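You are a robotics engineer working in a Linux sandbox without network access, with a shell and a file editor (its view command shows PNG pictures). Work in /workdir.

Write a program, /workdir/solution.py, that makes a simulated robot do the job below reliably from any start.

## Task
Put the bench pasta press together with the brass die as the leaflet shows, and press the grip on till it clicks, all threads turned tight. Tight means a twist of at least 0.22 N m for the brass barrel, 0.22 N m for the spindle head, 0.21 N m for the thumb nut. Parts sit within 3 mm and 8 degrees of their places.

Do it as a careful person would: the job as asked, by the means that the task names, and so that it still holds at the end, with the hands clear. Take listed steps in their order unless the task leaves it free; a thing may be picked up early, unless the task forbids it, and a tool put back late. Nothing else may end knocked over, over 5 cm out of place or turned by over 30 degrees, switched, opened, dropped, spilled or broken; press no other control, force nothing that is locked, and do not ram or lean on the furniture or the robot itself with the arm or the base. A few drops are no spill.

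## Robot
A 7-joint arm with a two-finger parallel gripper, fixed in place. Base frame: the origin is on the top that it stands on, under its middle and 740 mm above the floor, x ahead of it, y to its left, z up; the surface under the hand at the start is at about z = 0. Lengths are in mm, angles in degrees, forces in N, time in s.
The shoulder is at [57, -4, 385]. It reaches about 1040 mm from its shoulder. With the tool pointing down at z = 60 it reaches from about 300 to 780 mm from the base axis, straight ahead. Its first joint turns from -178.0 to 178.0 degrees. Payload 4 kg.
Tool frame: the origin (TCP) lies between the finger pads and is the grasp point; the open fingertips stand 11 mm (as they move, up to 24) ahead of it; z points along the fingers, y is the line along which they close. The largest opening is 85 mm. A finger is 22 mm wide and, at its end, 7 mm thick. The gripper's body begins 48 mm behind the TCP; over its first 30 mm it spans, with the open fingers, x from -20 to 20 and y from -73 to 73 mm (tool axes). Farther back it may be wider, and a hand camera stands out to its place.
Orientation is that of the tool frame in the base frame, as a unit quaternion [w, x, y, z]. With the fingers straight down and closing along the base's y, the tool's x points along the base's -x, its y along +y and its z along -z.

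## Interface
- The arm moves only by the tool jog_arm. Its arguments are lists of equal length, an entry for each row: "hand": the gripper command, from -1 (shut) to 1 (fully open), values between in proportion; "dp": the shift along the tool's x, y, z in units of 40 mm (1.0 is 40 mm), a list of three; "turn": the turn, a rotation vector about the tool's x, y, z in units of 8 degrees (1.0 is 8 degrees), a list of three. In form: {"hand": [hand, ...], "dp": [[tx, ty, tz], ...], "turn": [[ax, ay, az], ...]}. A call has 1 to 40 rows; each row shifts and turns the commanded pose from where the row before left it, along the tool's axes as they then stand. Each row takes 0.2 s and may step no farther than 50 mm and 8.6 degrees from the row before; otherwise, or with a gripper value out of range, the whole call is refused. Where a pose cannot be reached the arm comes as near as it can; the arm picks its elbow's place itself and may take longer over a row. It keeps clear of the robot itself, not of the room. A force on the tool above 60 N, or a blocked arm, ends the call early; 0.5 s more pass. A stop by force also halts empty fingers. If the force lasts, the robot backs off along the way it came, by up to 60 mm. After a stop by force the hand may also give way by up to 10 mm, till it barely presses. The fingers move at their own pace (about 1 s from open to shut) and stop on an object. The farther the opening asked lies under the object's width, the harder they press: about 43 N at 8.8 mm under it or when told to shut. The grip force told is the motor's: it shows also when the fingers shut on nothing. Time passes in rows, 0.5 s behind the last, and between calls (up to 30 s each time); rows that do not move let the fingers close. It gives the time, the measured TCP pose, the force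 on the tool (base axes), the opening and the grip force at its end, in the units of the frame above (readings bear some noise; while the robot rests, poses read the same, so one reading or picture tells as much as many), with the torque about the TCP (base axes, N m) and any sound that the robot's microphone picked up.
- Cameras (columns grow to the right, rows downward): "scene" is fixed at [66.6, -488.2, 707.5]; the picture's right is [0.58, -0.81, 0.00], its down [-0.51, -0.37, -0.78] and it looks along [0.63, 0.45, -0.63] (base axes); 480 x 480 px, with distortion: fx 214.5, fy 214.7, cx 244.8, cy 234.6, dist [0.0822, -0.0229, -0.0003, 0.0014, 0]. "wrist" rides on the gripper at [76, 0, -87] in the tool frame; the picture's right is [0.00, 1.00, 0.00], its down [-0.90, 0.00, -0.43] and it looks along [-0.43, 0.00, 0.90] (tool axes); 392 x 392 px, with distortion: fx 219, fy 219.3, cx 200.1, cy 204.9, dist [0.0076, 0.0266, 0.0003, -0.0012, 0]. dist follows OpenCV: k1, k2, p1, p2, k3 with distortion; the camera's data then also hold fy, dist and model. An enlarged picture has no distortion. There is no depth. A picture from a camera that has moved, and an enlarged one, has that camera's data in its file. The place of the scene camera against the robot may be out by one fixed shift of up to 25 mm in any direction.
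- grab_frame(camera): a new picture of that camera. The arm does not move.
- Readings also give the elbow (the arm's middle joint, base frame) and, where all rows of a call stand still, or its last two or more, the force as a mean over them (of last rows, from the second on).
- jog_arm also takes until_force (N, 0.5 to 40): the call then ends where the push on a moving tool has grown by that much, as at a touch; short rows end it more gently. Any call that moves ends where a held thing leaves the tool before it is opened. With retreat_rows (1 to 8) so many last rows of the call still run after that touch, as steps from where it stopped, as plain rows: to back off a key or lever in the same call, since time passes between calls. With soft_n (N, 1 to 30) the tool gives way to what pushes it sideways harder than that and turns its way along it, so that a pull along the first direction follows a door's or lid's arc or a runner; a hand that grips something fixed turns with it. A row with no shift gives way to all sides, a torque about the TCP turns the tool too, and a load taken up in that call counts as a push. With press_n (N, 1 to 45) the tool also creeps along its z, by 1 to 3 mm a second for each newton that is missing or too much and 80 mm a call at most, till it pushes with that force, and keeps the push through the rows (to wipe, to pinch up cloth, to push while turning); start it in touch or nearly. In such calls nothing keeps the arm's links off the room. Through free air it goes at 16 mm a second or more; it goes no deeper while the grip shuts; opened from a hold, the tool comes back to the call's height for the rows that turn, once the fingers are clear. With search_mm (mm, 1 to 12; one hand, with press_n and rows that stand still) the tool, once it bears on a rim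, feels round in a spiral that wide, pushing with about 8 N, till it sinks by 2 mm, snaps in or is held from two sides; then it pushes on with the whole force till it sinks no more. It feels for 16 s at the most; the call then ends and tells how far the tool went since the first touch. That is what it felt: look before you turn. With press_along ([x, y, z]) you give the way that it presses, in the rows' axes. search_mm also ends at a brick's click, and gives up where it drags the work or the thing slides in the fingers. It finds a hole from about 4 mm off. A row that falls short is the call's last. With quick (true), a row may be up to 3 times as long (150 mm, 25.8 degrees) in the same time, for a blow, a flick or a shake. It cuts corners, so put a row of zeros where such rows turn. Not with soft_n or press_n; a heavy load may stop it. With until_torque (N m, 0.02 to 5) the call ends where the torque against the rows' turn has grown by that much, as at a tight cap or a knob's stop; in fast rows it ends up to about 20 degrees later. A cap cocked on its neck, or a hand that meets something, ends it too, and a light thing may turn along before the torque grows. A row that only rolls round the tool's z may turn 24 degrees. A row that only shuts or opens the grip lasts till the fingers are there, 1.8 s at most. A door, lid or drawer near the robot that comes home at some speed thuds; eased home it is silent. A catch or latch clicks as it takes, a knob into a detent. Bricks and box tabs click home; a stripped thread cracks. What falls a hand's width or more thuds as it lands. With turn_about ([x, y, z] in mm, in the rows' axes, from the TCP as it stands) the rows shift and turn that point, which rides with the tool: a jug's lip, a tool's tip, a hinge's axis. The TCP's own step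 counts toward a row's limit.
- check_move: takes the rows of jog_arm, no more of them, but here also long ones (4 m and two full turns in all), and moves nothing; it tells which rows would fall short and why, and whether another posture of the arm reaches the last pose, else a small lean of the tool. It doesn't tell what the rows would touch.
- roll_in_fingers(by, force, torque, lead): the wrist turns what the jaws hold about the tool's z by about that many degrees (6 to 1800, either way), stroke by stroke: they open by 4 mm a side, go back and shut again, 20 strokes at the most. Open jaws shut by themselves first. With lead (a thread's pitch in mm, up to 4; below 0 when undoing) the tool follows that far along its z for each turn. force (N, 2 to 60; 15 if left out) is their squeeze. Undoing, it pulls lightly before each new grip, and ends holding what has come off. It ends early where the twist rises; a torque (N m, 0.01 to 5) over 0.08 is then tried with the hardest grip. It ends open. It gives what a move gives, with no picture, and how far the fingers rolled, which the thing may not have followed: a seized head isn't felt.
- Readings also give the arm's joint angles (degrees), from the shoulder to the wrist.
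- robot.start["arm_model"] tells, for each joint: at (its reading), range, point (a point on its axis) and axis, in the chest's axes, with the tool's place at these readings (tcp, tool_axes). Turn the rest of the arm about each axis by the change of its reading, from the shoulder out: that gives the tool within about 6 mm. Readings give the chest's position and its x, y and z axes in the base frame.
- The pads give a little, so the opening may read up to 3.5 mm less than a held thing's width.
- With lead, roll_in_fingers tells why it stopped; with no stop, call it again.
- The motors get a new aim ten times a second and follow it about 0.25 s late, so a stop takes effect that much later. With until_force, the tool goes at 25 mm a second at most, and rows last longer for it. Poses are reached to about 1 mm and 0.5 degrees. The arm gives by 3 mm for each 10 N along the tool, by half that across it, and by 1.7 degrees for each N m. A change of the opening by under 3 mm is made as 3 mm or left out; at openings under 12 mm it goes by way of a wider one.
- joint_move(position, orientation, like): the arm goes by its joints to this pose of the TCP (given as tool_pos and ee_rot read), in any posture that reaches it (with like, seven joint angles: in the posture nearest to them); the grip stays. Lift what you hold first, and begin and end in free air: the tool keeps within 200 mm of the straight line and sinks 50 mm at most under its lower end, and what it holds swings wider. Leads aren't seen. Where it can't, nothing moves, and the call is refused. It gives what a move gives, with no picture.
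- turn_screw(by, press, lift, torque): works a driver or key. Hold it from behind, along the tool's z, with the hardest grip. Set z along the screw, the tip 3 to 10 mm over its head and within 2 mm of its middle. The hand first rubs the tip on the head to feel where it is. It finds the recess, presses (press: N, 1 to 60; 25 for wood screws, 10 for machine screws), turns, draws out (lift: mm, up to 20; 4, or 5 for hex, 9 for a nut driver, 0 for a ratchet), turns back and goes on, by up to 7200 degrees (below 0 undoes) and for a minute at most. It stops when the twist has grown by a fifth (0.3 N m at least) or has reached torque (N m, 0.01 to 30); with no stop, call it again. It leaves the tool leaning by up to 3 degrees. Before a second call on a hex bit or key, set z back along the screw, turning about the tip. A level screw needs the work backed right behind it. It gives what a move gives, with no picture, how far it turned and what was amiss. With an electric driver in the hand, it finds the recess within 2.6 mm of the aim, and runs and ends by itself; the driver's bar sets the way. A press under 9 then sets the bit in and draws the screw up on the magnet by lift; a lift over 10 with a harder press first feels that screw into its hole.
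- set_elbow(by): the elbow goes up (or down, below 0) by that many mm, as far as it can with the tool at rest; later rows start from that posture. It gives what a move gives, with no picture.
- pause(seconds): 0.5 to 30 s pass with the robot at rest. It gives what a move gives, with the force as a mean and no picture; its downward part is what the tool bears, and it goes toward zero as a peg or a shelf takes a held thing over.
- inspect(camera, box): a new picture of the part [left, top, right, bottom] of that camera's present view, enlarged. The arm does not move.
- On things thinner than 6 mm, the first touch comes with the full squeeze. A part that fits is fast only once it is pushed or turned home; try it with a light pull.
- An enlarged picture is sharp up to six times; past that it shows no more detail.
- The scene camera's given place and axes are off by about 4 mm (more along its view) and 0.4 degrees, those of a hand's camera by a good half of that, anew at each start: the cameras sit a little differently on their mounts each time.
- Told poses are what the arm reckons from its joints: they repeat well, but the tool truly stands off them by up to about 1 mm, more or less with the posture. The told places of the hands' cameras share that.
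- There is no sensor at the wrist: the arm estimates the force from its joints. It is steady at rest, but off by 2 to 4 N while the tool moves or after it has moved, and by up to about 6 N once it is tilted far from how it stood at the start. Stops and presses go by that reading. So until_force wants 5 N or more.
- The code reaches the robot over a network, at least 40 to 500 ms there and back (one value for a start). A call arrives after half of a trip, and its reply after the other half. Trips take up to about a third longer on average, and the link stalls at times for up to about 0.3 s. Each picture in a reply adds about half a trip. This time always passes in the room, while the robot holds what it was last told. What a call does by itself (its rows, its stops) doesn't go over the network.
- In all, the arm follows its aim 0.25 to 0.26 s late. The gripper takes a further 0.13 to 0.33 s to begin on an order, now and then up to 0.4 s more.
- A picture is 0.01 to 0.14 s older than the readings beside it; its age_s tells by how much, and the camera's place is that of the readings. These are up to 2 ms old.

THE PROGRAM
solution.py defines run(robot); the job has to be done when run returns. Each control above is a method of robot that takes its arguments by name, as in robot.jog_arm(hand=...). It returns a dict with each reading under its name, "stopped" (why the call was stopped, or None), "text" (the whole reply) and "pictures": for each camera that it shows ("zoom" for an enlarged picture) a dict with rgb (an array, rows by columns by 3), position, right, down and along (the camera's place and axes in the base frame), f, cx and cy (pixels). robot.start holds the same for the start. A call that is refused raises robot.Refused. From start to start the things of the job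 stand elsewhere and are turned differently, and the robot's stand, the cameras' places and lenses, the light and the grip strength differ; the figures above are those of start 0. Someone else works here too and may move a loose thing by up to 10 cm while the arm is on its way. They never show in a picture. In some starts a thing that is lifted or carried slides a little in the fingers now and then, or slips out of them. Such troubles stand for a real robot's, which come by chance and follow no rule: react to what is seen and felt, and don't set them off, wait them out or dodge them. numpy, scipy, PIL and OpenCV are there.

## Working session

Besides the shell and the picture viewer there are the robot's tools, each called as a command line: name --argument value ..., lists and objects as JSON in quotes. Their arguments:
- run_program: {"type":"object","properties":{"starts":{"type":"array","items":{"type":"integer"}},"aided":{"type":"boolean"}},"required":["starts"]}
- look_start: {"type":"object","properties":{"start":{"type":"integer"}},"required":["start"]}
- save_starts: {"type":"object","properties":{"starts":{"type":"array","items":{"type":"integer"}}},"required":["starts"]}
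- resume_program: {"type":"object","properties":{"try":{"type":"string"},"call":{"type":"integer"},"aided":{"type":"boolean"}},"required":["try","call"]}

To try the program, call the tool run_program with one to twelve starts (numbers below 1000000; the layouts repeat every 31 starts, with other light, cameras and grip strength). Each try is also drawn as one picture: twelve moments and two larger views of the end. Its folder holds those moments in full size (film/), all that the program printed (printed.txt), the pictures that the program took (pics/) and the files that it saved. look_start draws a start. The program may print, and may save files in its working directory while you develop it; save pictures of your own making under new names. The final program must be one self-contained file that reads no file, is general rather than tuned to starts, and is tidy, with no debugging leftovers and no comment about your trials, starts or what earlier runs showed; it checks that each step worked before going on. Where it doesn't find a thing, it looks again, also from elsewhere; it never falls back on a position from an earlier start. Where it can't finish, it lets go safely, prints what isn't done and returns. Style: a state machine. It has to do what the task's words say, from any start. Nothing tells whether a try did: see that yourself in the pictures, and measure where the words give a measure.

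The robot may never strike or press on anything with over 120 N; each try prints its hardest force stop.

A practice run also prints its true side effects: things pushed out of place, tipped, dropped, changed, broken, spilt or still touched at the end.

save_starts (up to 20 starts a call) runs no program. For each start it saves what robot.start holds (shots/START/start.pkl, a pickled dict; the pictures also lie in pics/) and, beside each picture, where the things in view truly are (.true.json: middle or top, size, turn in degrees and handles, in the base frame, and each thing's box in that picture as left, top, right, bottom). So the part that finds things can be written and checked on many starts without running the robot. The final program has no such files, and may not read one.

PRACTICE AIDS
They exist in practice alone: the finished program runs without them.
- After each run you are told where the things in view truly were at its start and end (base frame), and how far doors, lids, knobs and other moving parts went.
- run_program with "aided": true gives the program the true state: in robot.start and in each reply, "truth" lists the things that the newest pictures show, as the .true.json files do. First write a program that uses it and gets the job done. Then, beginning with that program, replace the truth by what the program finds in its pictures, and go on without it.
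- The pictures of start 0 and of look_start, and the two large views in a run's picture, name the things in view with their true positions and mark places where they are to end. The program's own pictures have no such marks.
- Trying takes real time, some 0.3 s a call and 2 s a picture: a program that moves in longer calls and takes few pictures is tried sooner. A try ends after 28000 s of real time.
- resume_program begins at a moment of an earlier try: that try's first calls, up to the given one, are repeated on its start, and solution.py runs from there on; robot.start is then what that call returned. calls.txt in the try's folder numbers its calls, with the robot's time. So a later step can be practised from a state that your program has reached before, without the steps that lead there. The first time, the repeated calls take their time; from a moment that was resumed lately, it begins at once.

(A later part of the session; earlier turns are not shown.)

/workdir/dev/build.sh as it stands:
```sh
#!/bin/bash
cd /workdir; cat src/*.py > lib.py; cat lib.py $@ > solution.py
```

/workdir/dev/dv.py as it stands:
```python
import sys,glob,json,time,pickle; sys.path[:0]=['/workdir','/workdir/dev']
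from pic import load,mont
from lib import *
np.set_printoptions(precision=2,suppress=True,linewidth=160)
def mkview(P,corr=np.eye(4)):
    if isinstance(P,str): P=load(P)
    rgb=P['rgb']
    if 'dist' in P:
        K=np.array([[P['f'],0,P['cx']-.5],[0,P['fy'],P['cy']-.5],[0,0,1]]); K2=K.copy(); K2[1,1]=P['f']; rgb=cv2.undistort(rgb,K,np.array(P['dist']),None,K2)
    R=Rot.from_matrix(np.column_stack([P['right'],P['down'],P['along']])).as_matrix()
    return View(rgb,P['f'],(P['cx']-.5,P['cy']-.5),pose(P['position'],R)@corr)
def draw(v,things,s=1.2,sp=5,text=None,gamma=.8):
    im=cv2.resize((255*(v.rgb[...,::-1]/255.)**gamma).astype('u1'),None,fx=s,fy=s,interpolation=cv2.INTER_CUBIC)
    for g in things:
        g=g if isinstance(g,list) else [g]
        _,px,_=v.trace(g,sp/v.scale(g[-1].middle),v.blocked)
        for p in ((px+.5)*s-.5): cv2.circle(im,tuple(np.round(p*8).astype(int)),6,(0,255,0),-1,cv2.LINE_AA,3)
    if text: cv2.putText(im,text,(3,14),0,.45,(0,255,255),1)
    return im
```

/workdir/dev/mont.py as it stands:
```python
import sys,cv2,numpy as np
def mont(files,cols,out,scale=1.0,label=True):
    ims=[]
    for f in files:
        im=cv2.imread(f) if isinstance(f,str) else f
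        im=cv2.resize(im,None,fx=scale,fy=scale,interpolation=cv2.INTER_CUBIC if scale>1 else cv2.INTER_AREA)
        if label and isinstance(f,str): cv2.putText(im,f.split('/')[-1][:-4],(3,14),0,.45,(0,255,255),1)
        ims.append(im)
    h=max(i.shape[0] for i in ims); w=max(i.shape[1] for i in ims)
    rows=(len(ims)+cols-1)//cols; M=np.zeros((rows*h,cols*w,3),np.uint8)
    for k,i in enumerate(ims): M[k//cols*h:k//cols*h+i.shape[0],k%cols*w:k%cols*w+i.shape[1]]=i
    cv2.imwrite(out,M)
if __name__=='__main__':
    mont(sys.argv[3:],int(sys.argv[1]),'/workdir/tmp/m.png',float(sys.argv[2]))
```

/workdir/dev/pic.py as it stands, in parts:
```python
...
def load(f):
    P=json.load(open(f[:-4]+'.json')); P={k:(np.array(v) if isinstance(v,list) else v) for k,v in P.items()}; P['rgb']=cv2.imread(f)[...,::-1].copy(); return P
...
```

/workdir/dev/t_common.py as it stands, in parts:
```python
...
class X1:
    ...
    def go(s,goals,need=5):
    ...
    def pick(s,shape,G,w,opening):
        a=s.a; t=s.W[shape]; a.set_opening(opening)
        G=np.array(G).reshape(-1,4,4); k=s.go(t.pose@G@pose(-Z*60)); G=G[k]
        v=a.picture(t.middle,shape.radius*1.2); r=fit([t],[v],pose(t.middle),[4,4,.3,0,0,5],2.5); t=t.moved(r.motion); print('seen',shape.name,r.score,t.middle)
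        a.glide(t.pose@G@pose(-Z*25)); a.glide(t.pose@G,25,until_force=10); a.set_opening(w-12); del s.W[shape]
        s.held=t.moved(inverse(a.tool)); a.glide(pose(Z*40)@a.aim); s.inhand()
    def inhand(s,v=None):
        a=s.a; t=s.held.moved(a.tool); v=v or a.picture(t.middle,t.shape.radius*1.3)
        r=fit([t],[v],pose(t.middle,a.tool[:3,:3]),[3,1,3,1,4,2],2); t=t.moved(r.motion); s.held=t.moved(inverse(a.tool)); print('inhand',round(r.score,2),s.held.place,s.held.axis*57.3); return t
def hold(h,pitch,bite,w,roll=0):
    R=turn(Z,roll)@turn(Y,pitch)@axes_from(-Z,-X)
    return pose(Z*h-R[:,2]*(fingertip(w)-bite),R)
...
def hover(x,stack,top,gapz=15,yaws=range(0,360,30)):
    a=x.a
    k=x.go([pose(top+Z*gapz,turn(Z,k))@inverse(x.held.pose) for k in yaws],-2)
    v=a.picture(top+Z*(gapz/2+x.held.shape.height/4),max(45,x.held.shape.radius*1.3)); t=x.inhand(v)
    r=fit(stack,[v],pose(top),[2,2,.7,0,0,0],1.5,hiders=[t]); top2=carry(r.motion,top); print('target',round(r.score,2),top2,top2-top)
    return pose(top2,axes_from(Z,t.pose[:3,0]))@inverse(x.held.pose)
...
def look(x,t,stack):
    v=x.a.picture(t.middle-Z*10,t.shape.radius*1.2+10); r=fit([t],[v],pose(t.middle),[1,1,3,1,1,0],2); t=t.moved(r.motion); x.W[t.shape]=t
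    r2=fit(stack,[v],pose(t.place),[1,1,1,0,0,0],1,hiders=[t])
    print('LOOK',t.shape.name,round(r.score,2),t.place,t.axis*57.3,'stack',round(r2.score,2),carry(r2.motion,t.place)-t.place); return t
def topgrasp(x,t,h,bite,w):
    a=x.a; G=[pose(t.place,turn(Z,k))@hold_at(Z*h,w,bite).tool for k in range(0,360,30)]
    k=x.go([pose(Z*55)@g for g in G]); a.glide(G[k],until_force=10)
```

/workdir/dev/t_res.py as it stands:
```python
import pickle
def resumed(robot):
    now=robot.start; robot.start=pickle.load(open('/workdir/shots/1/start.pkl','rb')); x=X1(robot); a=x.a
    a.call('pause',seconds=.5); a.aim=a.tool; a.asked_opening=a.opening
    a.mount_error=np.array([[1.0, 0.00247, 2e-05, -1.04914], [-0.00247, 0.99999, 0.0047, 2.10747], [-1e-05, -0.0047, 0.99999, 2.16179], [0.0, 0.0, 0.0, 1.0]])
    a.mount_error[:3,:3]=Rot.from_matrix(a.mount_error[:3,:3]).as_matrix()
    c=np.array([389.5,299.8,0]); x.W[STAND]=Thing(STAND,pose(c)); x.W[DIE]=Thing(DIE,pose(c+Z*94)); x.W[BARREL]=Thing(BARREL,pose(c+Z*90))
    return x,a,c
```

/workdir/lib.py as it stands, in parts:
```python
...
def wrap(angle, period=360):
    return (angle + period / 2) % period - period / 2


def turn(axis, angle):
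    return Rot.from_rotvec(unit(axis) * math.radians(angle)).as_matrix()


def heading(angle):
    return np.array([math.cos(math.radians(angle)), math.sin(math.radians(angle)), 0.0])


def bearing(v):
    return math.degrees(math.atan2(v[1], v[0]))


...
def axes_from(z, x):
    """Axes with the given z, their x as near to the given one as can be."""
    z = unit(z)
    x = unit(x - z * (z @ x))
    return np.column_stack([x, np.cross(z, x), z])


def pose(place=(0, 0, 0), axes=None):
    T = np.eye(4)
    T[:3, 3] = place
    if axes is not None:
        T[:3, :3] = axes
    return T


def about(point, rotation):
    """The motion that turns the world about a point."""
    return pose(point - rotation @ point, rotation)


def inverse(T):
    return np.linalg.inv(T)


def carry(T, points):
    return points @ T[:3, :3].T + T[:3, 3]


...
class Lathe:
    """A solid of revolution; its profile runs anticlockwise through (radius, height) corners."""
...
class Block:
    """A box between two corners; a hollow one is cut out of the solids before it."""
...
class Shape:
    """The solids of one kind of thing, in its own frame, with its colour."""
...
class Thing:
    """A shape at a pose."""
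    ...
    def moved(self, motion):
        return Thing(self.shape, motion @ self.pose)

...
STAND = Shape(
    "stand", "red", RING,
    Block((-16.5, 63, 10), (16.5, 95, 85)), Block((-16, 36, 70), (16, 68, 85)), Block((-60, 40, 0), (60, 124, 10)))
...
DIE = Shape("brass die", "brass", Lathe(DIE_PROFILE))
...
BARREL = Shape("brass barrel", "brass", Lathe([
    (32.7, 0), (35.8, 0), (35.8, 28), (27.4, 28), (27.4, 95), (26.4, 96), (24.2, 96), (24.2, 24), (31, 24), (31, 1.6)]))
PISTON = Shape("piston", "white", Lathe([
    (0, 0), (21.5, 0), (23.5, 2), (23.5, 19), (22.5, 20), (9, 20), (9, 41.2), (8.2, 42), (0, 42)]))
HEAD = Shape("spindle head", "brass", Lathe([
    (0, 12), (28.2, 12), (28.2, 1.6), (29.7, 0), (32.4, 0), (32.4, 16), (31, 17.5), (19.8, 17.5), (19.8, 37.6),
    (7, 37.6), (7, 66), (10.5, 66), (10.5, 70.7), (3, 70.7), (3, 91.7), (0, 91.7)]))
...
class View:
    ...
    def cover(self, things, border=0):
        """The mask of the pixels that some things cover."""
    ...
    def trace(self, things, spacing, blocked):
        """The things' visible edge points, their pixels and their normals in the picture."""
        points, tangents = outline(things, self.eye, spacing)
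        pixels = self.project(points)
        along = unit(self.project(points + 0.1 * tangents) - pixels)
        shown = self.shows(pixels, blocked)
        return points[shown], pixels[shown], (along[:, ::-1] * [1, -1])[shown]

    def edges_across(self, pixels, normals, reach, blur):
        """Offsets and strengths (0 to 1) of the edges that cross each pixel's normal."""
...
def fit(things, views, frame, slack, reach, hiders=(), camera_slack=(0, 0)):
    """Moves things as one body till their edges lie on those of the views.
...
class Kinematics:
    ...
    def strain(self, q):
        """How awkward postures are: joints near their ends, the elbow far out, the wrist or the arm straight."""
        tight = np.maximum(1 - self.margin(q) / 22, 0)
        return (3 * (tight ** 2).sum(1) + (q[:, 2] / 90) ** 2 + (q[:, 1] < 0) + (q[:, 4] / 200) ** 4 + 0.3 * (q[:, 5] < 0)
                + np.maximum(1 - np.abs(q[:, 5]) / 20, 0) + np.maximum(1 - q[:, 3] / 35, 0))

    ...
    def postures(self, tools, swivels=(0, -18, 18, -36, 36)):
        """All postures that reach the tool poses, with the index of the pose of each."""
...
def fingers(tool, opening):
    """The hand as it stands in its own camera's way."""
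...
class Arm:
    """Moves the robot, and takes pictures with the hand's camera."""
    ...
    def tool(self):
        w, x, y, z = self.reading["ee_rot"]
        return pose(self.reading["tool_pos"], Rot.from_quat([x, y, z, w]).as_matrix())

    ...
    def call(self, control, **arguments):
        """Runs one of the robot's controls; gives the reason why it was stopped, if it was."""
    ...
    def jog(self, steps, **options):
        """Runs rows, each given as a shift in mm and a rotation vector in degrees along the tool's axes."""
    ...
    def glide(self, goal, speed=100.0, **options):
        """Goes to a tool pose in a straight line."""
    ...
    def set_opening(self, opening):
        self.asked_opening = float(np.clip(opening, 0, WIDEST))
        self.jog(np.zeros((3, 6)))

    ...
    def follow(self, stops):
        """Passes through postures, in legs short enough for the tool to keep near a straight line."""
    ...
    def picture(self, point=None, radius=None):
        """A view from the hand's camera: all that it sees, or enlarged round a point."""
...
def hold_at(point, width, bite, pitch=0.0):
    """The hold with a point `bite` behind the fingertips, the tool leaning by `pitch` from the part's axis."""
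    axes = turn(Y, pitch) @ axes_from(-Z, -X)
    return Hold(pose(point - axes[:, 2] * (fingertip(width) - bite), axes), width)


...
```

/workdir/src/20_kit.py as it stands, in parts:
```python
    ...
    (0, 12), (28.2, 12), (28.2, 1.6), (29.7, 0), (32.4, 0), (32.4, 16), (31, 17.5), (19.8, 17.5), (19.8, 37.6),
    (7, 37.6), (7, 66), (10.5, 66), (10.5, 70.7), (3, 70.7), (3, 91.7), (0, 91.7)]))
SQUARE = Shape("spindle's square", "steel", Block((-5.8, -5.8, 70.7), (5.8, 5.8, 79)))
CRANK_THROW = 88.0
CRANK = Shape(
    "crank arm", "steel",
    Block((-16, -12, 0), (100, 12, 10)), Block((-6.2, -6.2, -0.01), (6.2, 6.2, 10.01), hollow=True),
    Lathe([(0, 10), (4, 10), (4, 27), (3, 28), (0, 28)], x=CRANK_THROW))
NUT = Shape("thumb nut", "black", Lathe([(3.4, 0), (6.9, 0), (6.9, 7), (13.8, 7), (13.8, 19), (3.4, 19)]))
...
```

```bash
cd /workdir; d=runs/019_start1; python dev/mont.py 4 .9 $(ls $d/pics/*zoom.png | tail -12); grep -v '>> joint_move' $d/log.txt | cut -c1-200 | tail -32
```

```text
>> pause {'seconds': 0.5} 0 189.8 [389.7, 300.1, 176.3] [0.4, 0.5, -1.1] [0.01, -0.1, -0.19] 67.9 0.0 [57, 37, 23, 105, -20, 42, -90] {'mean force': [0.35, 0.49, -1.14]} []
>> jog_arm {} 3 191.3 [389.7, 300.1, 176.3] [0.2, 0.5, -1.2] [0.0, -0.1, -0.18] 77.3 0.0 [57, 37, 23, 105, -20, 42, -90] {'mean force': [0.36, 0.47, -1.14]} []
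>> jog_arm {} 3 192.5 [389.9, 300.5, 237.3] [-1.6, -0.5, 0.3] [0.05, -0.16, -0.09] 77.3 0.2 [60, 31, 26, 102, -17, 51, -94] {} []
>> jog_arm {} 3 194.4 [390.0, 300.5, 236.9] [-1.5, -0.7, 0.4] [0.06, -0.18, -0.09] 40.1 0.1 [60, 31, 26, 102, -17, 51, -94] {'mean force': [-1.57, -0.72, 0.41]} []
>> jog_arm {} 2 199.2 [145.9, 403.6, 77.1] [-0.7, 1.4, 0.7] [-0.05, -0.08, 0.07] 40.1 0.0 [78, 45, 1, 114, -1, 21, -76] {} []
>> jog_arm {'until_force': 10} 5 200.8 [145.9, 402.8, 51.4] [-0.5, 1.6, 0.5] [-0.12, 0.06, 0.09] 40.1 0.0 [78, 49, 1, 114, -2, 17, -76] {} []
>> jog_arm {} 3 202.6 [145.9, 402.9, 51.4] [-0.6, 1.7, 0.3] [-0.12, 0.05, 0.1] 17.5 35.7 [78, 49, 0, 114, -2, 17, -76] {'mean force': [-0.56, 1.66, 0.4]} []
>> jog_arm {} 2 203.5 [145.8, 403.0, 91.7] [-0.3, -0.5, -1.5] [0.08, 0.13, -0.01] 17.5 36.0 [78, 43, 1, 114, -2, 23, -76] {} []
>> jog_arm {} 1 210.0 [389.1, 300.7, 241.7] [1.0, 0.4, -1.9] [-0.18, 0.14, 0.08] 17.5 35.7 [42, 29, 0, 101, -1, 50, -101] {} []
>> jog_arm {'until_force': 8} 12 213.0 [389.1, 300.7, 206.3] [-0.2, 0.4, -1.1] [0.07, 0.03, 0.14] 17.5 36.0 [42, 32, 1, 103, -1, 44, -101] {} []
>> jog_arm {} 3 214.9 [389.3, 300.7, 206.5] [0.0, -0.2, -1.3] [0.15, 0.03, 0.08] 30.0 0.0 [42, 32, 1, 103, -1, 44, -101] {'mean force': [-0.04, 0.1, -1.25]} []
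>> jog_arm {} 3 216.0 [388.8, 300.6, 267.6] [0.1, -0.4, -1.3] [0.2, 0.23, -0.26] 30.5 0.0 [43, 27, 1, 99, -1, 54, -101] {} []
>> jog_arm {} 3 220.2 [351.7, 365.7, 329.7] [-1.1, 0.1, -1.4] [0.22, -0.11, -0.23] 61.7 0.1 [51, 25, 0, 88, 0, 66, -111] {'mean force': [-1.05, 0.1, -1.47]} []
>> jog_arm {} 2 228.2 [492.0, 332.1, 56.1] [0.5, 0.3, 1.5] [0.04, 0.17, 0.22] 61.7 0.0 [47, 76, 0, 46, 18, 86, 11] {} []
>> jog_arm {'until_force': 10} 5 229.8 [490.1, 318.7, 34.1] [0.6, 1.2, -0.5] [-0.07, 0.3, -0.06] 61.7 0.0 [47, 77, 0, 49, 19, 82, 11] {} []
>> jog_arm {} 3 231.6 [490.3, 318.8, 34.5] [1.8, 0.7, 0.4] [0.06, 0.37, -0.09] 39.6 35.9 [47, 77, 0, 49, 19, 82, 11] {'mean force': [1.67, 0.67, 0.07]} []
>> jog_arm {} 2 232.5 [490.2, 319.0, 74.4] [0.9, 0.1, -5.7] [0.1, 0.46, -0.16] 39.6 35.6 [47, 73, 0, 51, 19, 84, 12] {} []
>> jog_arm {} 1 245.3 [397.5, 289.0, 227.5] [-1.1, -0.3, -8.0] [0.63, 0.34, -0.14] 39.6 36.0 [-8, 66, -20, 90, -46, 80, 150] {} []
>> jog_arm {'until_force': 8} 9 247.3 [397.8, 288.9, 216.8] [-2.9, -0.1, -6.2] [0.48, 0.24, -0.32] 39.6 35.6 [-8, 68, -20, 90, -46, 80, 150] {'stopped': "stopped in row 7: the force on the tool change
>> jog_arm {'press_n': 8, 'press_along': [-0.9818954166092223, -0.005075117736737356, 0.1893558396822259]} 4 248.6 [397.8, 289.0, 216.7] [-2.1, -2.2, 4.1] [0.63, 0.36, -0.2] 39.6 35.7 [-8, 68, -20, 89
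>> jog_arm {} 3 250.7 [397.8, 288.9, 216.6] [-2.2, -0.5, -2.4] [0.51, 0.18, -0.27] 61.2 0.0 [-8, 68, -20, 89, -45, 80, 150] {'mean force': [-2.18, -0.6, -3.09]} []
>> jog_arm {} 4 252.1 [437.4, 231.9, 226.6] [-3.2, 0.1, -1.5] [0.33, 0.3, -0.52] 61.2 0.1 [-12, 68, -19, 81, -41, 89, 146] {} []
>> jog_arm {'until_force': 10} 3 262.5 [389.0, 299.7, 226.2] [0.4, -1.0, 0.3] [0.15, 0.03, 0.0] 61.2 0.0 [41, 30, -2, 102, 1, 48, 107] {} []
```

View /workdir/tmp/m.png

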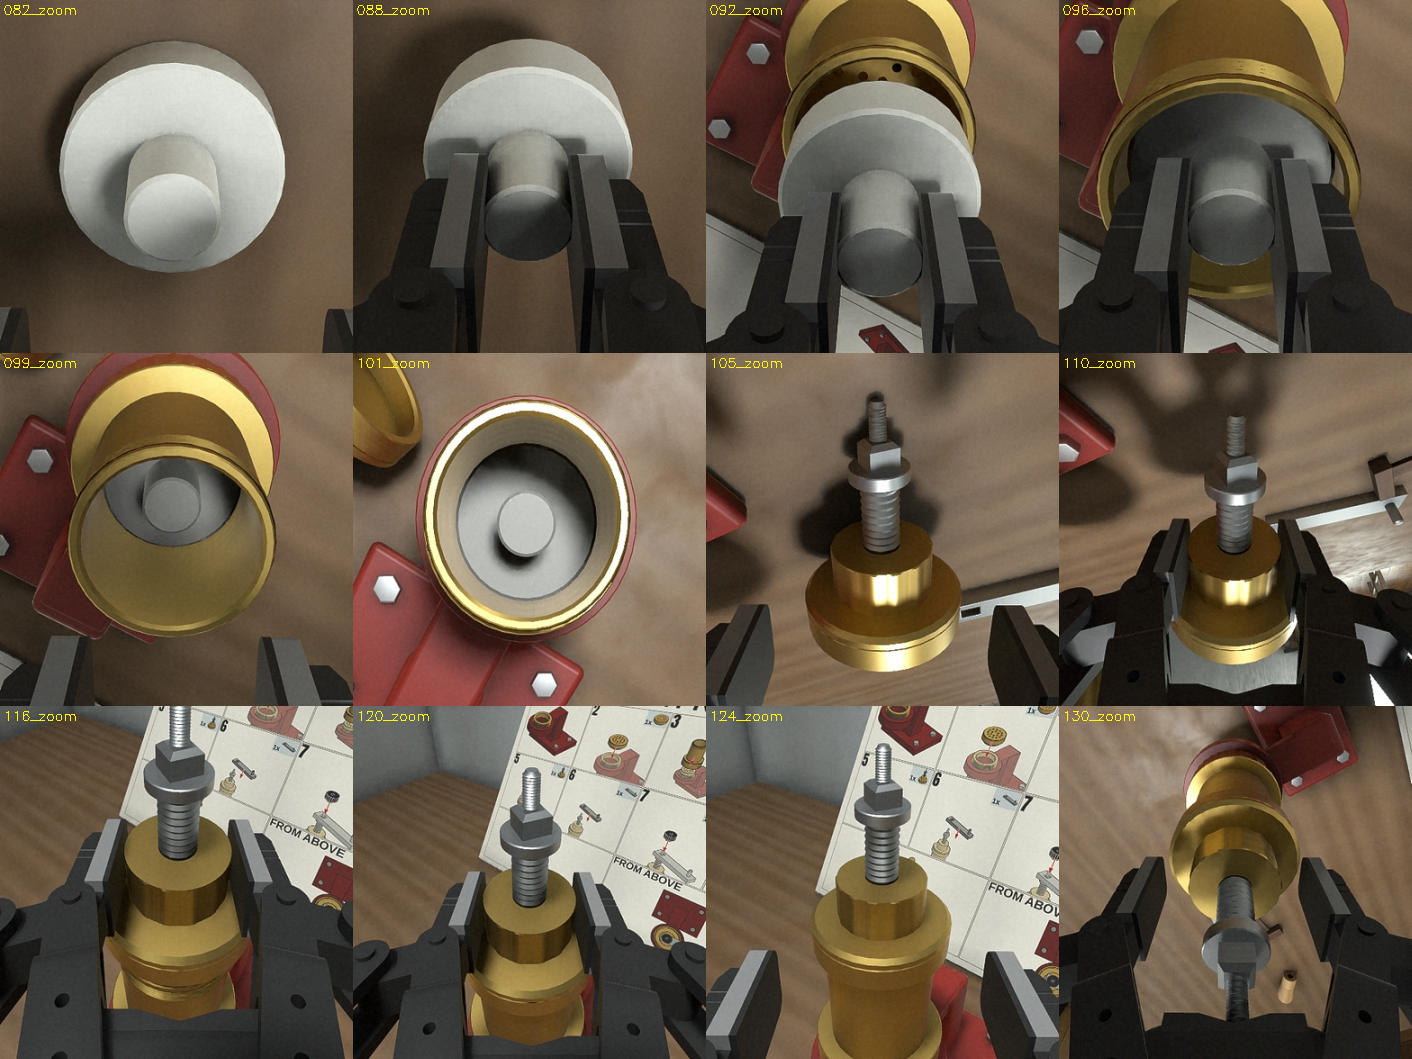

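```bash
cd /workdir; tail -2 runs/019_start1/calls.txt | cut -c1-200
cat > dev/t_m3.py <<'E'
def run(robot):
    x,a,c=resumed(robot); del x.W[PISTON]; st=[x.W[k] for k in (STAND,DIE,BARREL)]; t=Thing(HEAD,pose(c+Z*179))
    a.call('roll_in_fingers',by=1800,force=30,torque=.4,lead=2); a.aim=a.tool; t=look(x,Thing(HEAD,pose(c+Z*175)),st)
    a.set_opening(70); a.glide(pose(Z*80)@a.aim)
    q,_=a.model.postures(pose(c+Z*310,axes_from(-Z,c)),(0,)); q=q[np.argmin(a.model.strain(q))]
    for j in (-135,-60,15,90):
        q[6]=j; a.follow([q.copy()]); a.picture(c+Z*252,15)
    x.go([pose(c+Z*300+heading(k)*70,axes_from(-Z,-heading(k))) for k in range(0,360,30)]); a.picture(c+Z*250,15)
E
dev/build.sh dev/t_common.py dev/t_res.py dev/t_m3.py; python -c "import solution"
```

```text
108 262.5 s jog_arm
109 262.5 s inspect
```

resume_program --try "019_start1" --call 109

```text
start 1: the program ran to its end; ended at 356 s after 15 calls; force stops 0; side effects: none; picture: runs/020_start1/film.png
truly, at the start (base frame, mm): brass die middle [282.0, 270.0, 9.0], turned -134.0 degrees; piston middle [148.0, 403.0, 21.0], turned -80.0 degrees; crank arm middle [541.0, 183.0, 14.0], turned -12.0 degrees; brass barrel middle [354.0, 92.0, 33.0], turned -157.0 degrees; spindle head middle [495.0, 321.0, 19.0], turned 27.0 degrees; thumb nut middle [641.0, 144.0, 10.0], turned -93.0 degrees; wooden grip middle [750.0, 199.0, 13.0], turned 145.0 degrees; leaflet middle [370.0, 574.0, 133.0], turned -4.0 degrees; blue die middle [120.0, 210.0, 9.0], turned 0.0 degrees
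truly, at the end (base frame, mm): crank arm middle [541.0, 183.0, 14.0], turned -12.0 degrees; brass barrel middle [390.0, 300.0, 138.0], turned -46.0 degrees; spindle head middle [390.0, 300.0, 221.0], turned 13.0 degrees; thumb nut middle [641.0, 144.0, 10.0], turned -93.0 degrees; wooden grip middle [750.0, 199.0, 13.0], turned 145.0 degrees; crank rest middle [608.0, 217.0, 6.0], turned 8.0 degrees; leaflet middle [370.0, 574.0, 133.0], turned -4.0 degrees; blue die middle [120.0, 210.0, 9.0], turned 0.0 degrees
LOOK spindle head 0.75 [390.2  299.85 173.46] [-0.29 -0.08 57.3 ] stack 0.71 [ 0.18  0.11 -0.07]
```

```bash
cd /workdir; d=runs/020_start1; mkdir -p data/sq; cp $(ls $d/pics/*zoom.* | tail -12) data/sq; python dev/mont.py 3 1.1 data/sq/*.png; grep roll_in $d/log.txt | cut -c1-500 | tail -32; tail -1 $d/calls.txt
```

```text
>> roll_in_fingers {'by': 1800, 'force': 30, 'torque': 0.4, 'lead': 2} 0 333.5 [390.7, 300.1, 221.0] [-0.4, 0.9, -0.5] [0.05, 0.01, 0.0] 60.5 0.1 [74, 38, 50, 104, -35, 54, -170] {'mean force': [-0.32, 0.66, -0.52], 'fingers rolled': 1030.0, 'strokes': 6} []
124 355.5 s inspect
```

View /workdir/tmp/m.png

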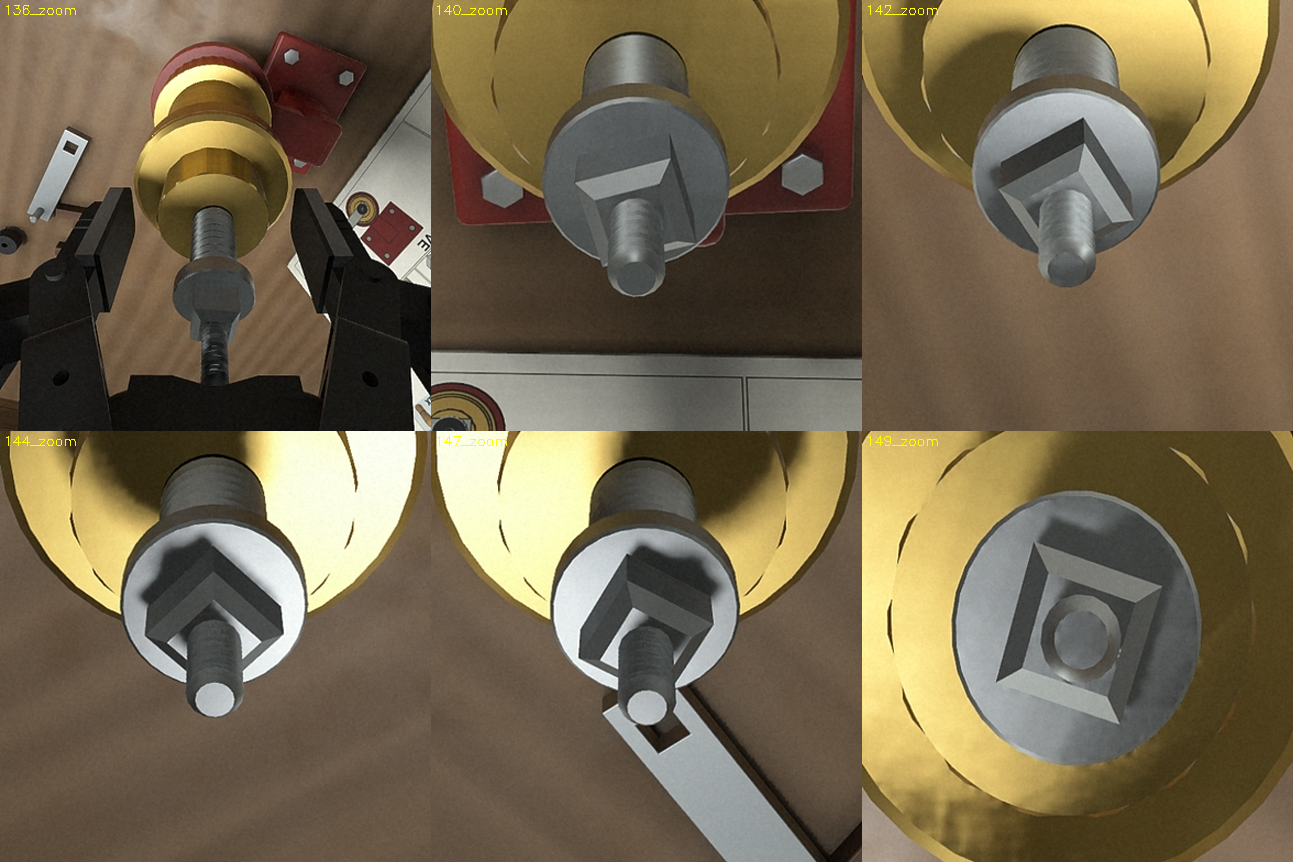

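```bash
cd /workdir; cat > tmp/sq.py <<'E'
import sys; sys.path.insert(0,'/workdir/dev')
from dv import *
corr=np.array([[1.0, 0.00247, 2e-05, -1.04914], [-0.00247, 0.99999, 0.0047, 2.10747], [-1e-05, -0.0047, 0.99999, 2.16179], [0.0, 0.0, 0.0, 1.0]])
F=sorted(glob.glob('/workdir/data/sq/*.png'))[1:]
V=[mkview(f,corr) for f in F]; c=np.array([389.6,299.9,174.5])
TOP=Shape('top','steel',Lathe([(0,60),(7,60),(7,66),(10.5,66),(10.5,70.7),(3,70.7),(3,90.5),(2,91.7),(0,91.7)]))
t=Thing(TOP,pose(c)); r=fit([t],V,pose(c+Z*70),[2,2,2,0,0,0],1.5); t=t.moved(r.motion); print(r.score,t.place)
for v in V:
    r=fit([t],[v],pose(c+Z*70),[0,0,0,0,0,0],.6,camera_slack=(.5,0)); print(round(r.score,2),r.camera[:3,3])
def sq(a,h,b,h2): return Shape('sq','steel',Block((-a,-a,70.7),(a,a,h)),Block((-b,-b,h2-.05),(b,b,h2)))
def score(p,yaw):
    s=Thing(sq(*p),pose(t.place,turn(Z,yaw))); tot=[]
    for v in V:
        _,px,n=v.trace([s],.4,v.blocked|v.cover([Thing(Shape('p','s',Lathe([(0,80),(3,80),(3,92),(0,92)])),t.pose)],2)); o,st=v.edges_across(px,n,4,1.0); tot+=list((st*np.exp(-.5*(o/1.5)**2)).max(1))
    return np.mean(tot)
p=[5.8,78.5,4,80.5]; yaw=max(range(0,90,2),key=lambda y:score(p,y))
for it in range(3):
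    for k in range(4):
        p[k]=max(p[k]+np.arange(-1.5,1.51,.1),key=lambda u:score(p[:k]+[u]+p[k+1:],yaw))
    yaw=max(yaw+np.arange(-3,3,.5),key=lambda y:score(p,y)); print(np.round(p,2),yaw,score(p,yaw))
mont([draw(v,[[t,Thing(sq(*p),pose(t.place,turn(Z,yaw)))]],1.0) for v in V[2:]],3,'/workdir/tmp/m.png')
E
python tmp/sq.py
```

```text
0.6571798509354373 [389.37 299.88 174.68]
0.53 [0.09 0.63 1.21]
0.63 [0.   0.25 0.96]
0.7 [-0.01  0.18  0.74]
0.69 [0.16 0.1  0.69]
0.96 [-0.06 -0.46  1.08]
[ 5.5 77.9  2.5 81.4] 13.0 0.5672012488255763
[ 5.5 78.   1.  79.9] 13.0 0.5776718800137697
[ 5.5 78.  -0.5 78.4] 13.0 0.5776718800137718
```

View /workdir/tmp/m.png

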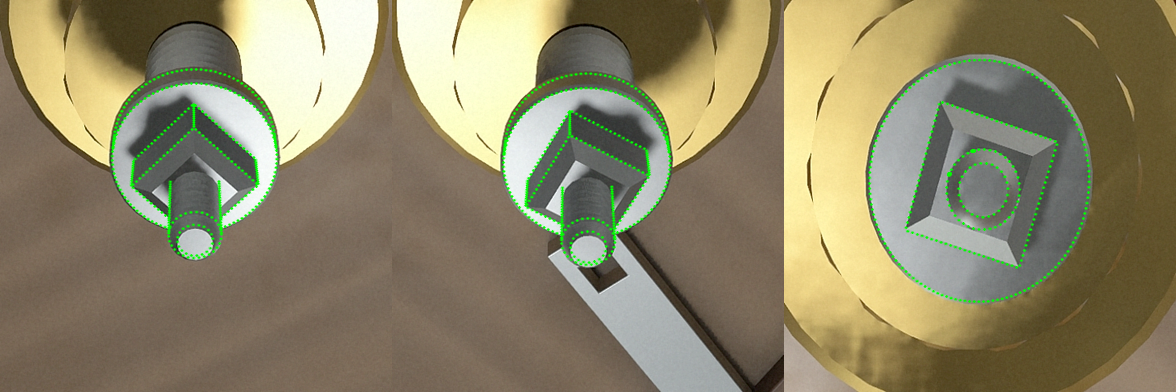

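```bash
cd /workdir; python - <<'E'
s=open('src/20_kit.py').read()
s=s.replace("(7, 37.6), (7, 66), (10.5, 66), (10.5, 70.7), (3, 70.7), (3, 91.7), (0, 91.7)]))","(7, 37.6), (7, 66.8), (10.9, 66.8), (10.9, 70.8), (3, 70.8), (3, 90.6), (2, 91.8), (0, 91.8)]))")
s=s.replace('''Block((-5.8, -5.8, 70.7), (5.8, 5.8, 79)))''','''Block((-5.5, -5.5, 70.8), (5.5, 5.5, 78)))''')
open('src/20_kit.py','w').write(s)
E
cat > dev/t_m4.py <<'E'
def run(robot):
    x,a,c=resumed(robot); del x.W[PISTON]; st=[x.W[k] for k in (STAND,DIE,BARREL)]; t=x.W[HEAD]=Thing(HEAD,pose(c+Z*175))
    a.set_opening(61); topgrasp(x,t,31,6,39)
    a.call('roll_in_fingers',by=1800,force=30,torque=.4,lead=2); a.aim=a.tool
    a.set_opening(70); a.glide(pose(Z*80)@a.aim); v=a.picture(c+Z*250,20)
    r=fit([t],[v],pose(c+Z*245),[1,1,1,0,0,0],1); t=x.W[HEAD]=t.moved(r.motion); print(r.score,t.place)
    R=[(fit([s],[v],pose(c+Z*245),[.4,.4,.4,0,0,5],.7,hiders=[]),s) for s in [Thing(SQUARE,pose(t.place,turn(Z,k))) for k in range(0,90,10)]]
    print([(round(r.score,2),round(bearing(s.moved(r.motion).pose[:3,0]))) for r,s in R]); r,s=max(R,key=lambda e:e[0].score); yaw=wrap(bearing(s.moved(r.motion).pose[:3,0]),90)
    st.append(t)
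    G=[pose(X*14)@hold(5,0,3,24,r) for r in (0,180)]
    x.pick(CRANK,G,24,46)
    top=t.place+Z*91.8
    x.go([pose(top+Z*8,turn(Z,yaw))@inverse(x.held.pose)],-2); k=x.inhand(); a.picture(top,30)
    g=pose(top,turn(Z,yaw))@inverse(x.held.pose)
    a.glide(pose(-Z*5)@g,20,until_force=8); a.glide(pose(-Z*25)@g,10,until_force=8); print('AT',x.held.moved(a.tool).place-t.place)
    a.jog(np.zeros((4,6)),press_n=8); print('AT',x.held.moved(a.tool).place-t.place); k=x.inhand()
    a.set_opening(46); x.held=None; a.glide(pose(Z*70)@a.aim)
    v=a.picture(k.middle,70); r=fit([k],[v],k.pose,[1,1,2,3,3,3],2); k=x.W[CRANK]=k.moved(r.motion); print('crank',r.score,k.place-t.place,k.axis*57.3,bearing(k.pose[:3,0]),yaw)
    x.pick(NUT,[hold(15,0,6,27.6,r) for r in range(0,360,30)],27.6,48)
    g=hover(x,[t],top,10); a.glide(pose(Z*3)@g); a.glide(pose(-Z*14)@g,10,until_force=6); print('AT',x.held.moved(a.tool).place-t.place); x.inhand()
    a.call('roll_in_fingers',by=1800,force=20,torque=.35,lead=1.5); a.aim=a.tool; x.held=None; look(x,Thing(NUT,pose(t.place+Z*83)),[k])
E
dev/build.sh dev/t_common.py dev/t_res.py dev/t_m4.py; python -c "import solution"
```

```text
(no output)
```

resume_program --try "020_start1" --call 124

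```text
start 1: the program crashed; ended at 419 s after 38 calls; force stops 0; side effects: bp nut is still touched; picture: runs/021_start1/film.png
truly, at the start (base frame, mm): brass die middle [282.0, 270.0, 9.0], turned -134.0 degrees; piston middle [148.0, 403.0, 21.0], turned -80.0 degrees; crank arm middle [541.0, 183.0, 14.0], turned -12.0 degrees; brass barrel middle [354.0, 92.0, 33.0], turned -157.0 degrees; spindle head middle [495.0, 321.0, 19.0], turned 27.0 degrees; thumb nut middle [641.0, 144.0, 10.0], turned -93.0 degrees; wooden grip middle [750.0, 199.0, 13.0], turned 145.0 degrees; leaflet middle [370.0, 574.0, 133.0], turned -4.0 degrees; blue die middle [120.0, 210.0, 9.0], turned 0.0 degrees
truly, at the end (base frame, mm): crank arm middle [511.0, 242.0, 14.0], turned -40.0 degrees; brass barrel middle [390.0, 300.0, 138.0], turned -47.0 degrees; spindle head middle [390.0, 300.0, 220.0], turned -36.0 degrees; thumb nut middle [641.0, 144.0, 50.0], turned -93.0 degrees; wooden grip middle [750.0, 199.0, 13.0], turned 145.0 degrees; crank rest middle [636.0, 213.0, 6.0], turned -12.0 degrees
0.8147210658755819 [389.18 299.91 173.17]
[(0.13, 4), (0.17, 16), (0.31, 37), (0.59, 53), (0.59, 53), (0.59, 53), (0.58, 53), (0.6, 54), (0.26, 69)]
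seen crank arm 0.9157153856874313 [540.68 182.82  13.67]
inhand 0.68 [ 6.4  -0.63 28.32] [ 21.81  -1.5  -52.96]
inhand 0.66 [ 4.95 -1.45 29.78] [ 23.75   0.31 -52.15]
AT [ 0.76 -0.51 88.59]
AT [ 0.78 -0.36 88.63]
inhand 0.63 [ 6.48 -1.27 26.91] [ 21.98  -0.6  -52.91]
crank 0.2082913875177791 [ 0.44  2.97 93.4 ] [ 3.34 -2.8  57.13] -37.08639593095007 -36.26693466006705
seen thumb nut 0.6902974429473362 [640.83 144.22   9.29]
inhand 0.91 [-0.72 -0.58 32.52] [ -0.64  -0.1  -57.3 ]
Traceback (most recent call last):
  File "solution.py", line 1280, in run
    g=hover(x,[t],top,10); a.glide(pose(Z*3)@g); a.glide(pose(-Z*14)@g,10,until_force=6); print('AT',x.held.moved(a.tool).place-t.place); x.inhand()
  File "solution.py", line 1226, in hover
    k=x.go([pose(top+Z*gapz,turn(Z,k))@inverse(x.held.pose) for k in yaws],-2)
  File "solution.py", line 1188, in go
    raise Setback('no way')
<run_path>.Setback: no way
```

```bash
cd /workdir; d=runs/021_start1; python dev/mont.py 4 .9 $(ls $d/pics/*zoom.png | tail -8); grep -v '>> joint_move' $d/log.txt | cut -c1-230 | head -24; grep roll_in $d/log.txt | cut -c150-; tail -n +125 $d/calls.txt | tr '\n' ';'
```

```text
>> pause {'seconds': 0.5} 0 356.6 [424.0, 239.1, 299.7] [-1.2, 0.6, -1.7] [-0.16, -0.18, 0.07] 70.3 0.0 [35, 23, 2, 98, -1, 59, 88] {'mean force': [-1.16, 0.57, -1.68]} []
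>> jog_arm {} 3 358.0 [424.0, 239.1, 299.7] [-1.2, 0.6, -1.8] [-0.16, -0.14, 0.07] 61.2 0.0 [35, 23, 2, 98, -1, 59, 88] {'mean force': [-1.17, 0.57, -1.69]} []
>> jog_arm {'until_force': 10} 3 362.0 [389.2, 299.6, 222.3] [0.4, -0.3, -0.1] [0.11, 0.13, 0.15] 61.2 0.1 [42, 31, 0, 102, 0, 47, 78] {} []
>> roll_in_fingers {'by': 1800, 'force': 30, 'torque': 0.4, 'lead': 2} 0 377.4 [389.7, 300.4, 222.2] [0.9, -0.8, 1.0] [0.16, 0.24, -0.04] 59.3 0.1 [38, 31, -5, 102, 4, 47, 82] {'stopped': 'the twist at the wrist rose to the torque
>> jog_arm {} 3 379.0 [389.7, 300.4, 222.2] [1.0, -0.9, 1.1] [0.15, 0.26, -0.05] 70.3 0.2 [38, 31, -5, 102, 4, 47, 82] {'mean force': [1.0, -0.87, 1.01]} []
>> jog_arm {} 4 380.4 [389.6, 300.5, 302.2] [-0.2, 0.7, -0.9] [-0.01, 0.12, -0.06] 70.3 0.0 [38, 25, -7, 95, 3, 60, 83] {} []
>> jog_arm {} 3 382.5 [389.7, 300.5, 302.2] [-0.2, 0.7, -0.6] [-0.01, 0.12, -0.05] 46.3 0.1 [38, 25, -6, 95, 3, 60, 83] {'mean force': [-0.19, 0.65, -0.58]} []
>> jog_arm {} 2 389.1 [512.7, 189.5, 50.2] [-0.9, -1.9, -0.9] [0.33, 0.0, -0.01] 46.3 0.0 [9, 56, -21, 97, 34, 34, 117] {} []
>> jog_arm {'until_force': 10} 6 390.9 [513.2, 189.3, 25.0] [-0.7, 1.2, -1.0] [-0.16, 0.14, -0.04] 46.3 0.1 [10, 59, -20, 96, 35, 31, 116] {} []
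>> jog_arm {} 3 392.9 [513.0, 189.1, 25.0] [-0.3, 0.9, -0.8] [-0.09, 0.13, -0.01] 24.0 36.0 [10, 59, -20, 96, 35, 31, 116] {'mean force': [-0.54, 0.95, -0.78]} []
>> jog_arm {} 2 393.8 [513.1, 188.6, 65.6] [-0.2, -0.1, -3.5] [-0.02, 0.03, -0.04] 24.0 36.0 [8, 55, -23, 97, 33, 36, 118] {} []
>> jog_arm {'until_force': 8} 3 400.9 [404.4, 291.2, 287.0] [-1.3, -0.4, 1.7] [-0.16, 0.13, 0.08] 24.0 35.7 [25, 34, -1, 89, -22, 71, 128] {} []
>> jog_arm {'until_force': 8} 10 402.2 [404.5, 290.8, 286.8] [-0.9, -1.1, -1.1] [-0.05, 0.16, 0.04] 24.0 35.5 [25, 34, -1, 89, -22, 71, 128] {'stopped': "stopped in row 4: the force on the tool changed by as much as was asked; the
>> jog_arm {'press_n': 8} 4 403.5 [404.4, 290.9, 286.9] [1.8, -3.6, 6.4] [-0.08, 0.09, 0.03] 24.0 36.0 [25, 33, -1, 89, -22, 71, 128] {'mean force': [1.53, -3.07, 5.1]} []
>> jog_arm {} 3 406.3 [404.1, 290.6, 287.2] [-1.3, 0.5, -1.9] [-0.05, 0.08, 0.03] 46.8 0.1 [25, 33, -2, 89, -22, 71, 128] {'mean force': [-1.22, 0.45, -2.09], 'heard': 'thud, thud'} []
>> jog_arm {} 4 407.6 [402.5, 291.9, 353.0] [-0.5, -0.1, -0.8] [-0.06, 0.0, -0.11] 46.8 0.1 [24, 29, -2, 83, -21, 80, 124] {} []
>> jog_arm {} 3 409.0 [402.4, 292.0, 352.6] [-0.5, -0.1, -0.8] [-0.06, -0.01, -0.11] 46.8 0.1 [24, 29, -2, 83, -21, 80, 124] {'mean force': [-0.46, -0.18, -0.8]} []
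>> jog_arm {} 2 415.0 [641.3, 144.5, 57.3] [1.0, 0.1, 0.5] [-0.03, 0.26, 0.07] 46.8 0.1 [14, 62, 0, 72, -1, 47, 107] {} []
>> jog_arm {'until_force': 10} 5 416.6 [641.0, 144.2, 32.0] [0.4, -0.8, 0.1] [0.14, 0.21, 0.07] 46.8 0.1 [14, 64, 0, 71, 0, 44, 107] {} []
>> jog_arm {} 3 418.4 [641.0, 144.1, 32.1] [0.3, -0.8, 0.1] [0.15, 0.21, 0.08] 28.1 35.6 [14, 64, 0, 71, 0, 44, 107] {'mean force': [0.36, -0.86, 0.08]} []
>> jog_arm {} 2 419.3 [640.7, 143.9, 72.0] [-0.3, 0.2, -0.5] [-0.15, -0.02, -0.05] 28.1 35.7 [14, 60, 0, 72, 0, 48, 106] {} []
8, 31, -5, 102, 4, 47, 82] {'stopped': 'the twist at the wrist rose to the torque asked for', 'mean force': [1.02, -0.82, 1.05], 'fingers rolled': 41.0, 'strokes': 2} []
125 356.6 s pause;126 358.0 s jog_arm;127 359.3 s joint_move;128 362.0 s jog_arm;129 377.4 s roll_in_fingers;130 379.0 s jog_arm;131 380.4 s jog_arm;132 380.4 s inspect;133 382.5 s jog_arm;134 384.2 s joint_move;135 387.0 s joint_move;136 388.0 s joint_move;137 388.1 s inspect;138 389.1 s jog_arm;139 390.9 s jog_arm;140 392.9 s jog_arm;141 393.8 s jog_arm;142 393.9 s inspect;143 397.8 s joint_move;144 399.4 s joint_move;145 399.5 s inspect;146 399.6 s inspect;147 400.9 s jog_arm;148 402.2 s jog_arm;149 403.5 s jog_arm;150 403.6 s inspect;151 406.3 s jog_arm;152 407.6 s jog_arm;153 407.7 s inspect;154 409.0 s jog_arm;155 410.6 s joint_move;156 413.9 s joint_move;157 414.0 s inspect;158 415.0 s jog_arm;159 416.6 s jog_arm;160 418.4 s jog_arm;161 419.3 s jog_arm;162 419.4 s inspect;
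```

View /workdir/tmp/m.png

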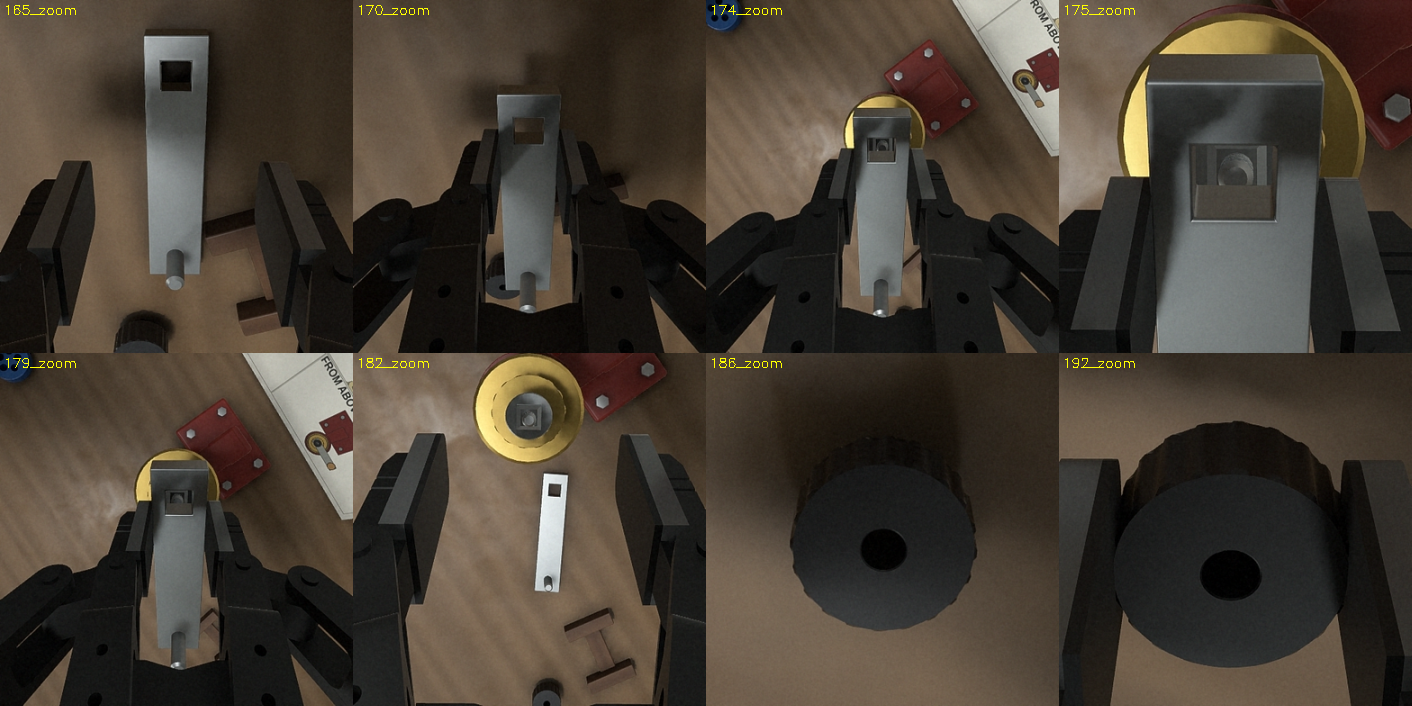

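```bash
cd /workdir; mkdir -p data/ck; cp runs/021_start1/pics/{165,170,174,175,179}_zoom.* data/ck/; cat > tmp/ck.py <<'E'
import sys; sys.path.insert(0,'/workdir/dev')
from dv import *
corr=np.array([[1.0, 0.00247, 2e-05, -1.04914], [-0.00247, 0.99999, 0.0047, 2.10747], [-1e-05, -0.0047, 0.99999, 2.16179], [0.0, 0.0, 0.0, 1.0]])
s=pickle.load(open('/workdir/shots/1/start.pkl','rb'))
class R: start=s
a=Arm(R); ims=[]
for f in ('170','174'):
    v=mkview(f'/workdir/data/ck/{f}_zoom.png',corr); tool=v.camera@inverse(a.told_mount@corr); v.blocked=v.cover([fingers(tool,24)],4)
    nom=Thing(CRANK,tool@inverse(pose(X*14)@hold_at(Z*5,24,3).tool)); piv=carry(nom.pose,X*14+Z*6)
    out=[]
    for tilt in (-20,-10,0,10,20):
        t=nom.moved(about(piv,turn(tool[:3,1],tilt))); r=fit([t],[v],pose(piv,tool[:3,:3]),[2,1,2,1,4,2],1.5); t=t.moved(r.motion); h=t.moved(inverse(tool))
        print(f,tilt,round(r.score,2),h.place,h.axis*57.3,'world',t.axis*57.3); out.append((r.score,t))
    ims+=[draw(v,[nom],1.0),draw(v,[max(out,key=lambda e:e[0])[1]],1.0)]
mont(ims,4,'/workdir/tmp/m.png',.95)
E
python tmp/ck.py
```

```text
170 -20 0.73 [13.05 -0.34 26.11] [  0.23  -0.64 -57.3 ] world [-0.29 -0.43 57.3 ]
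170 -10 0.72 [13.09 -0.34 26.1 ] [  0.03  -0.59 -57.3 ] world [-0.08 -0.42 57.3 ]
170 0 0.72 [13.15 -0.35 26.06] [ -0.19  -0.53 -57.3 ] world [ 0.14 -0.41 57.3 ]
170 10 0.72 [13.21 -0.35 26.02] [ -0.41  -0.53 -57.3 ] world [ 0.36 -0.45 57.3 ]
170 20 0.5 [12.87 -0.31 23.74] [-18.68   0.23 -54.17] world [18.38 -3.54 54.16]
174 -20 0.7 [13.48 -0.69 22.17] [ 19.59   0.68 -53.84] world [ 3.27  0.38 57.21]
174 -10 0.82 [13.06 -0.91 26.1 ] [ -0.07   1.09 -57.29] world [ 18.95 -11.22  52.9 ]
174 0 0.82 [13.11 -0.87 26.09] [ -0.32   0.9  -57.29] world [ 19.01 -11.51  52.81]
174 10 0.82 [13.16 -0.85 26.06] [ -0.59   0.8  -57.29] world [ 19.15 -11.75  52.71]
174 20 0.53 [19.11 -0.96 18.62] [-32.28   0.04 -47.34] world [ 38.62 -28.3   31.48]
```

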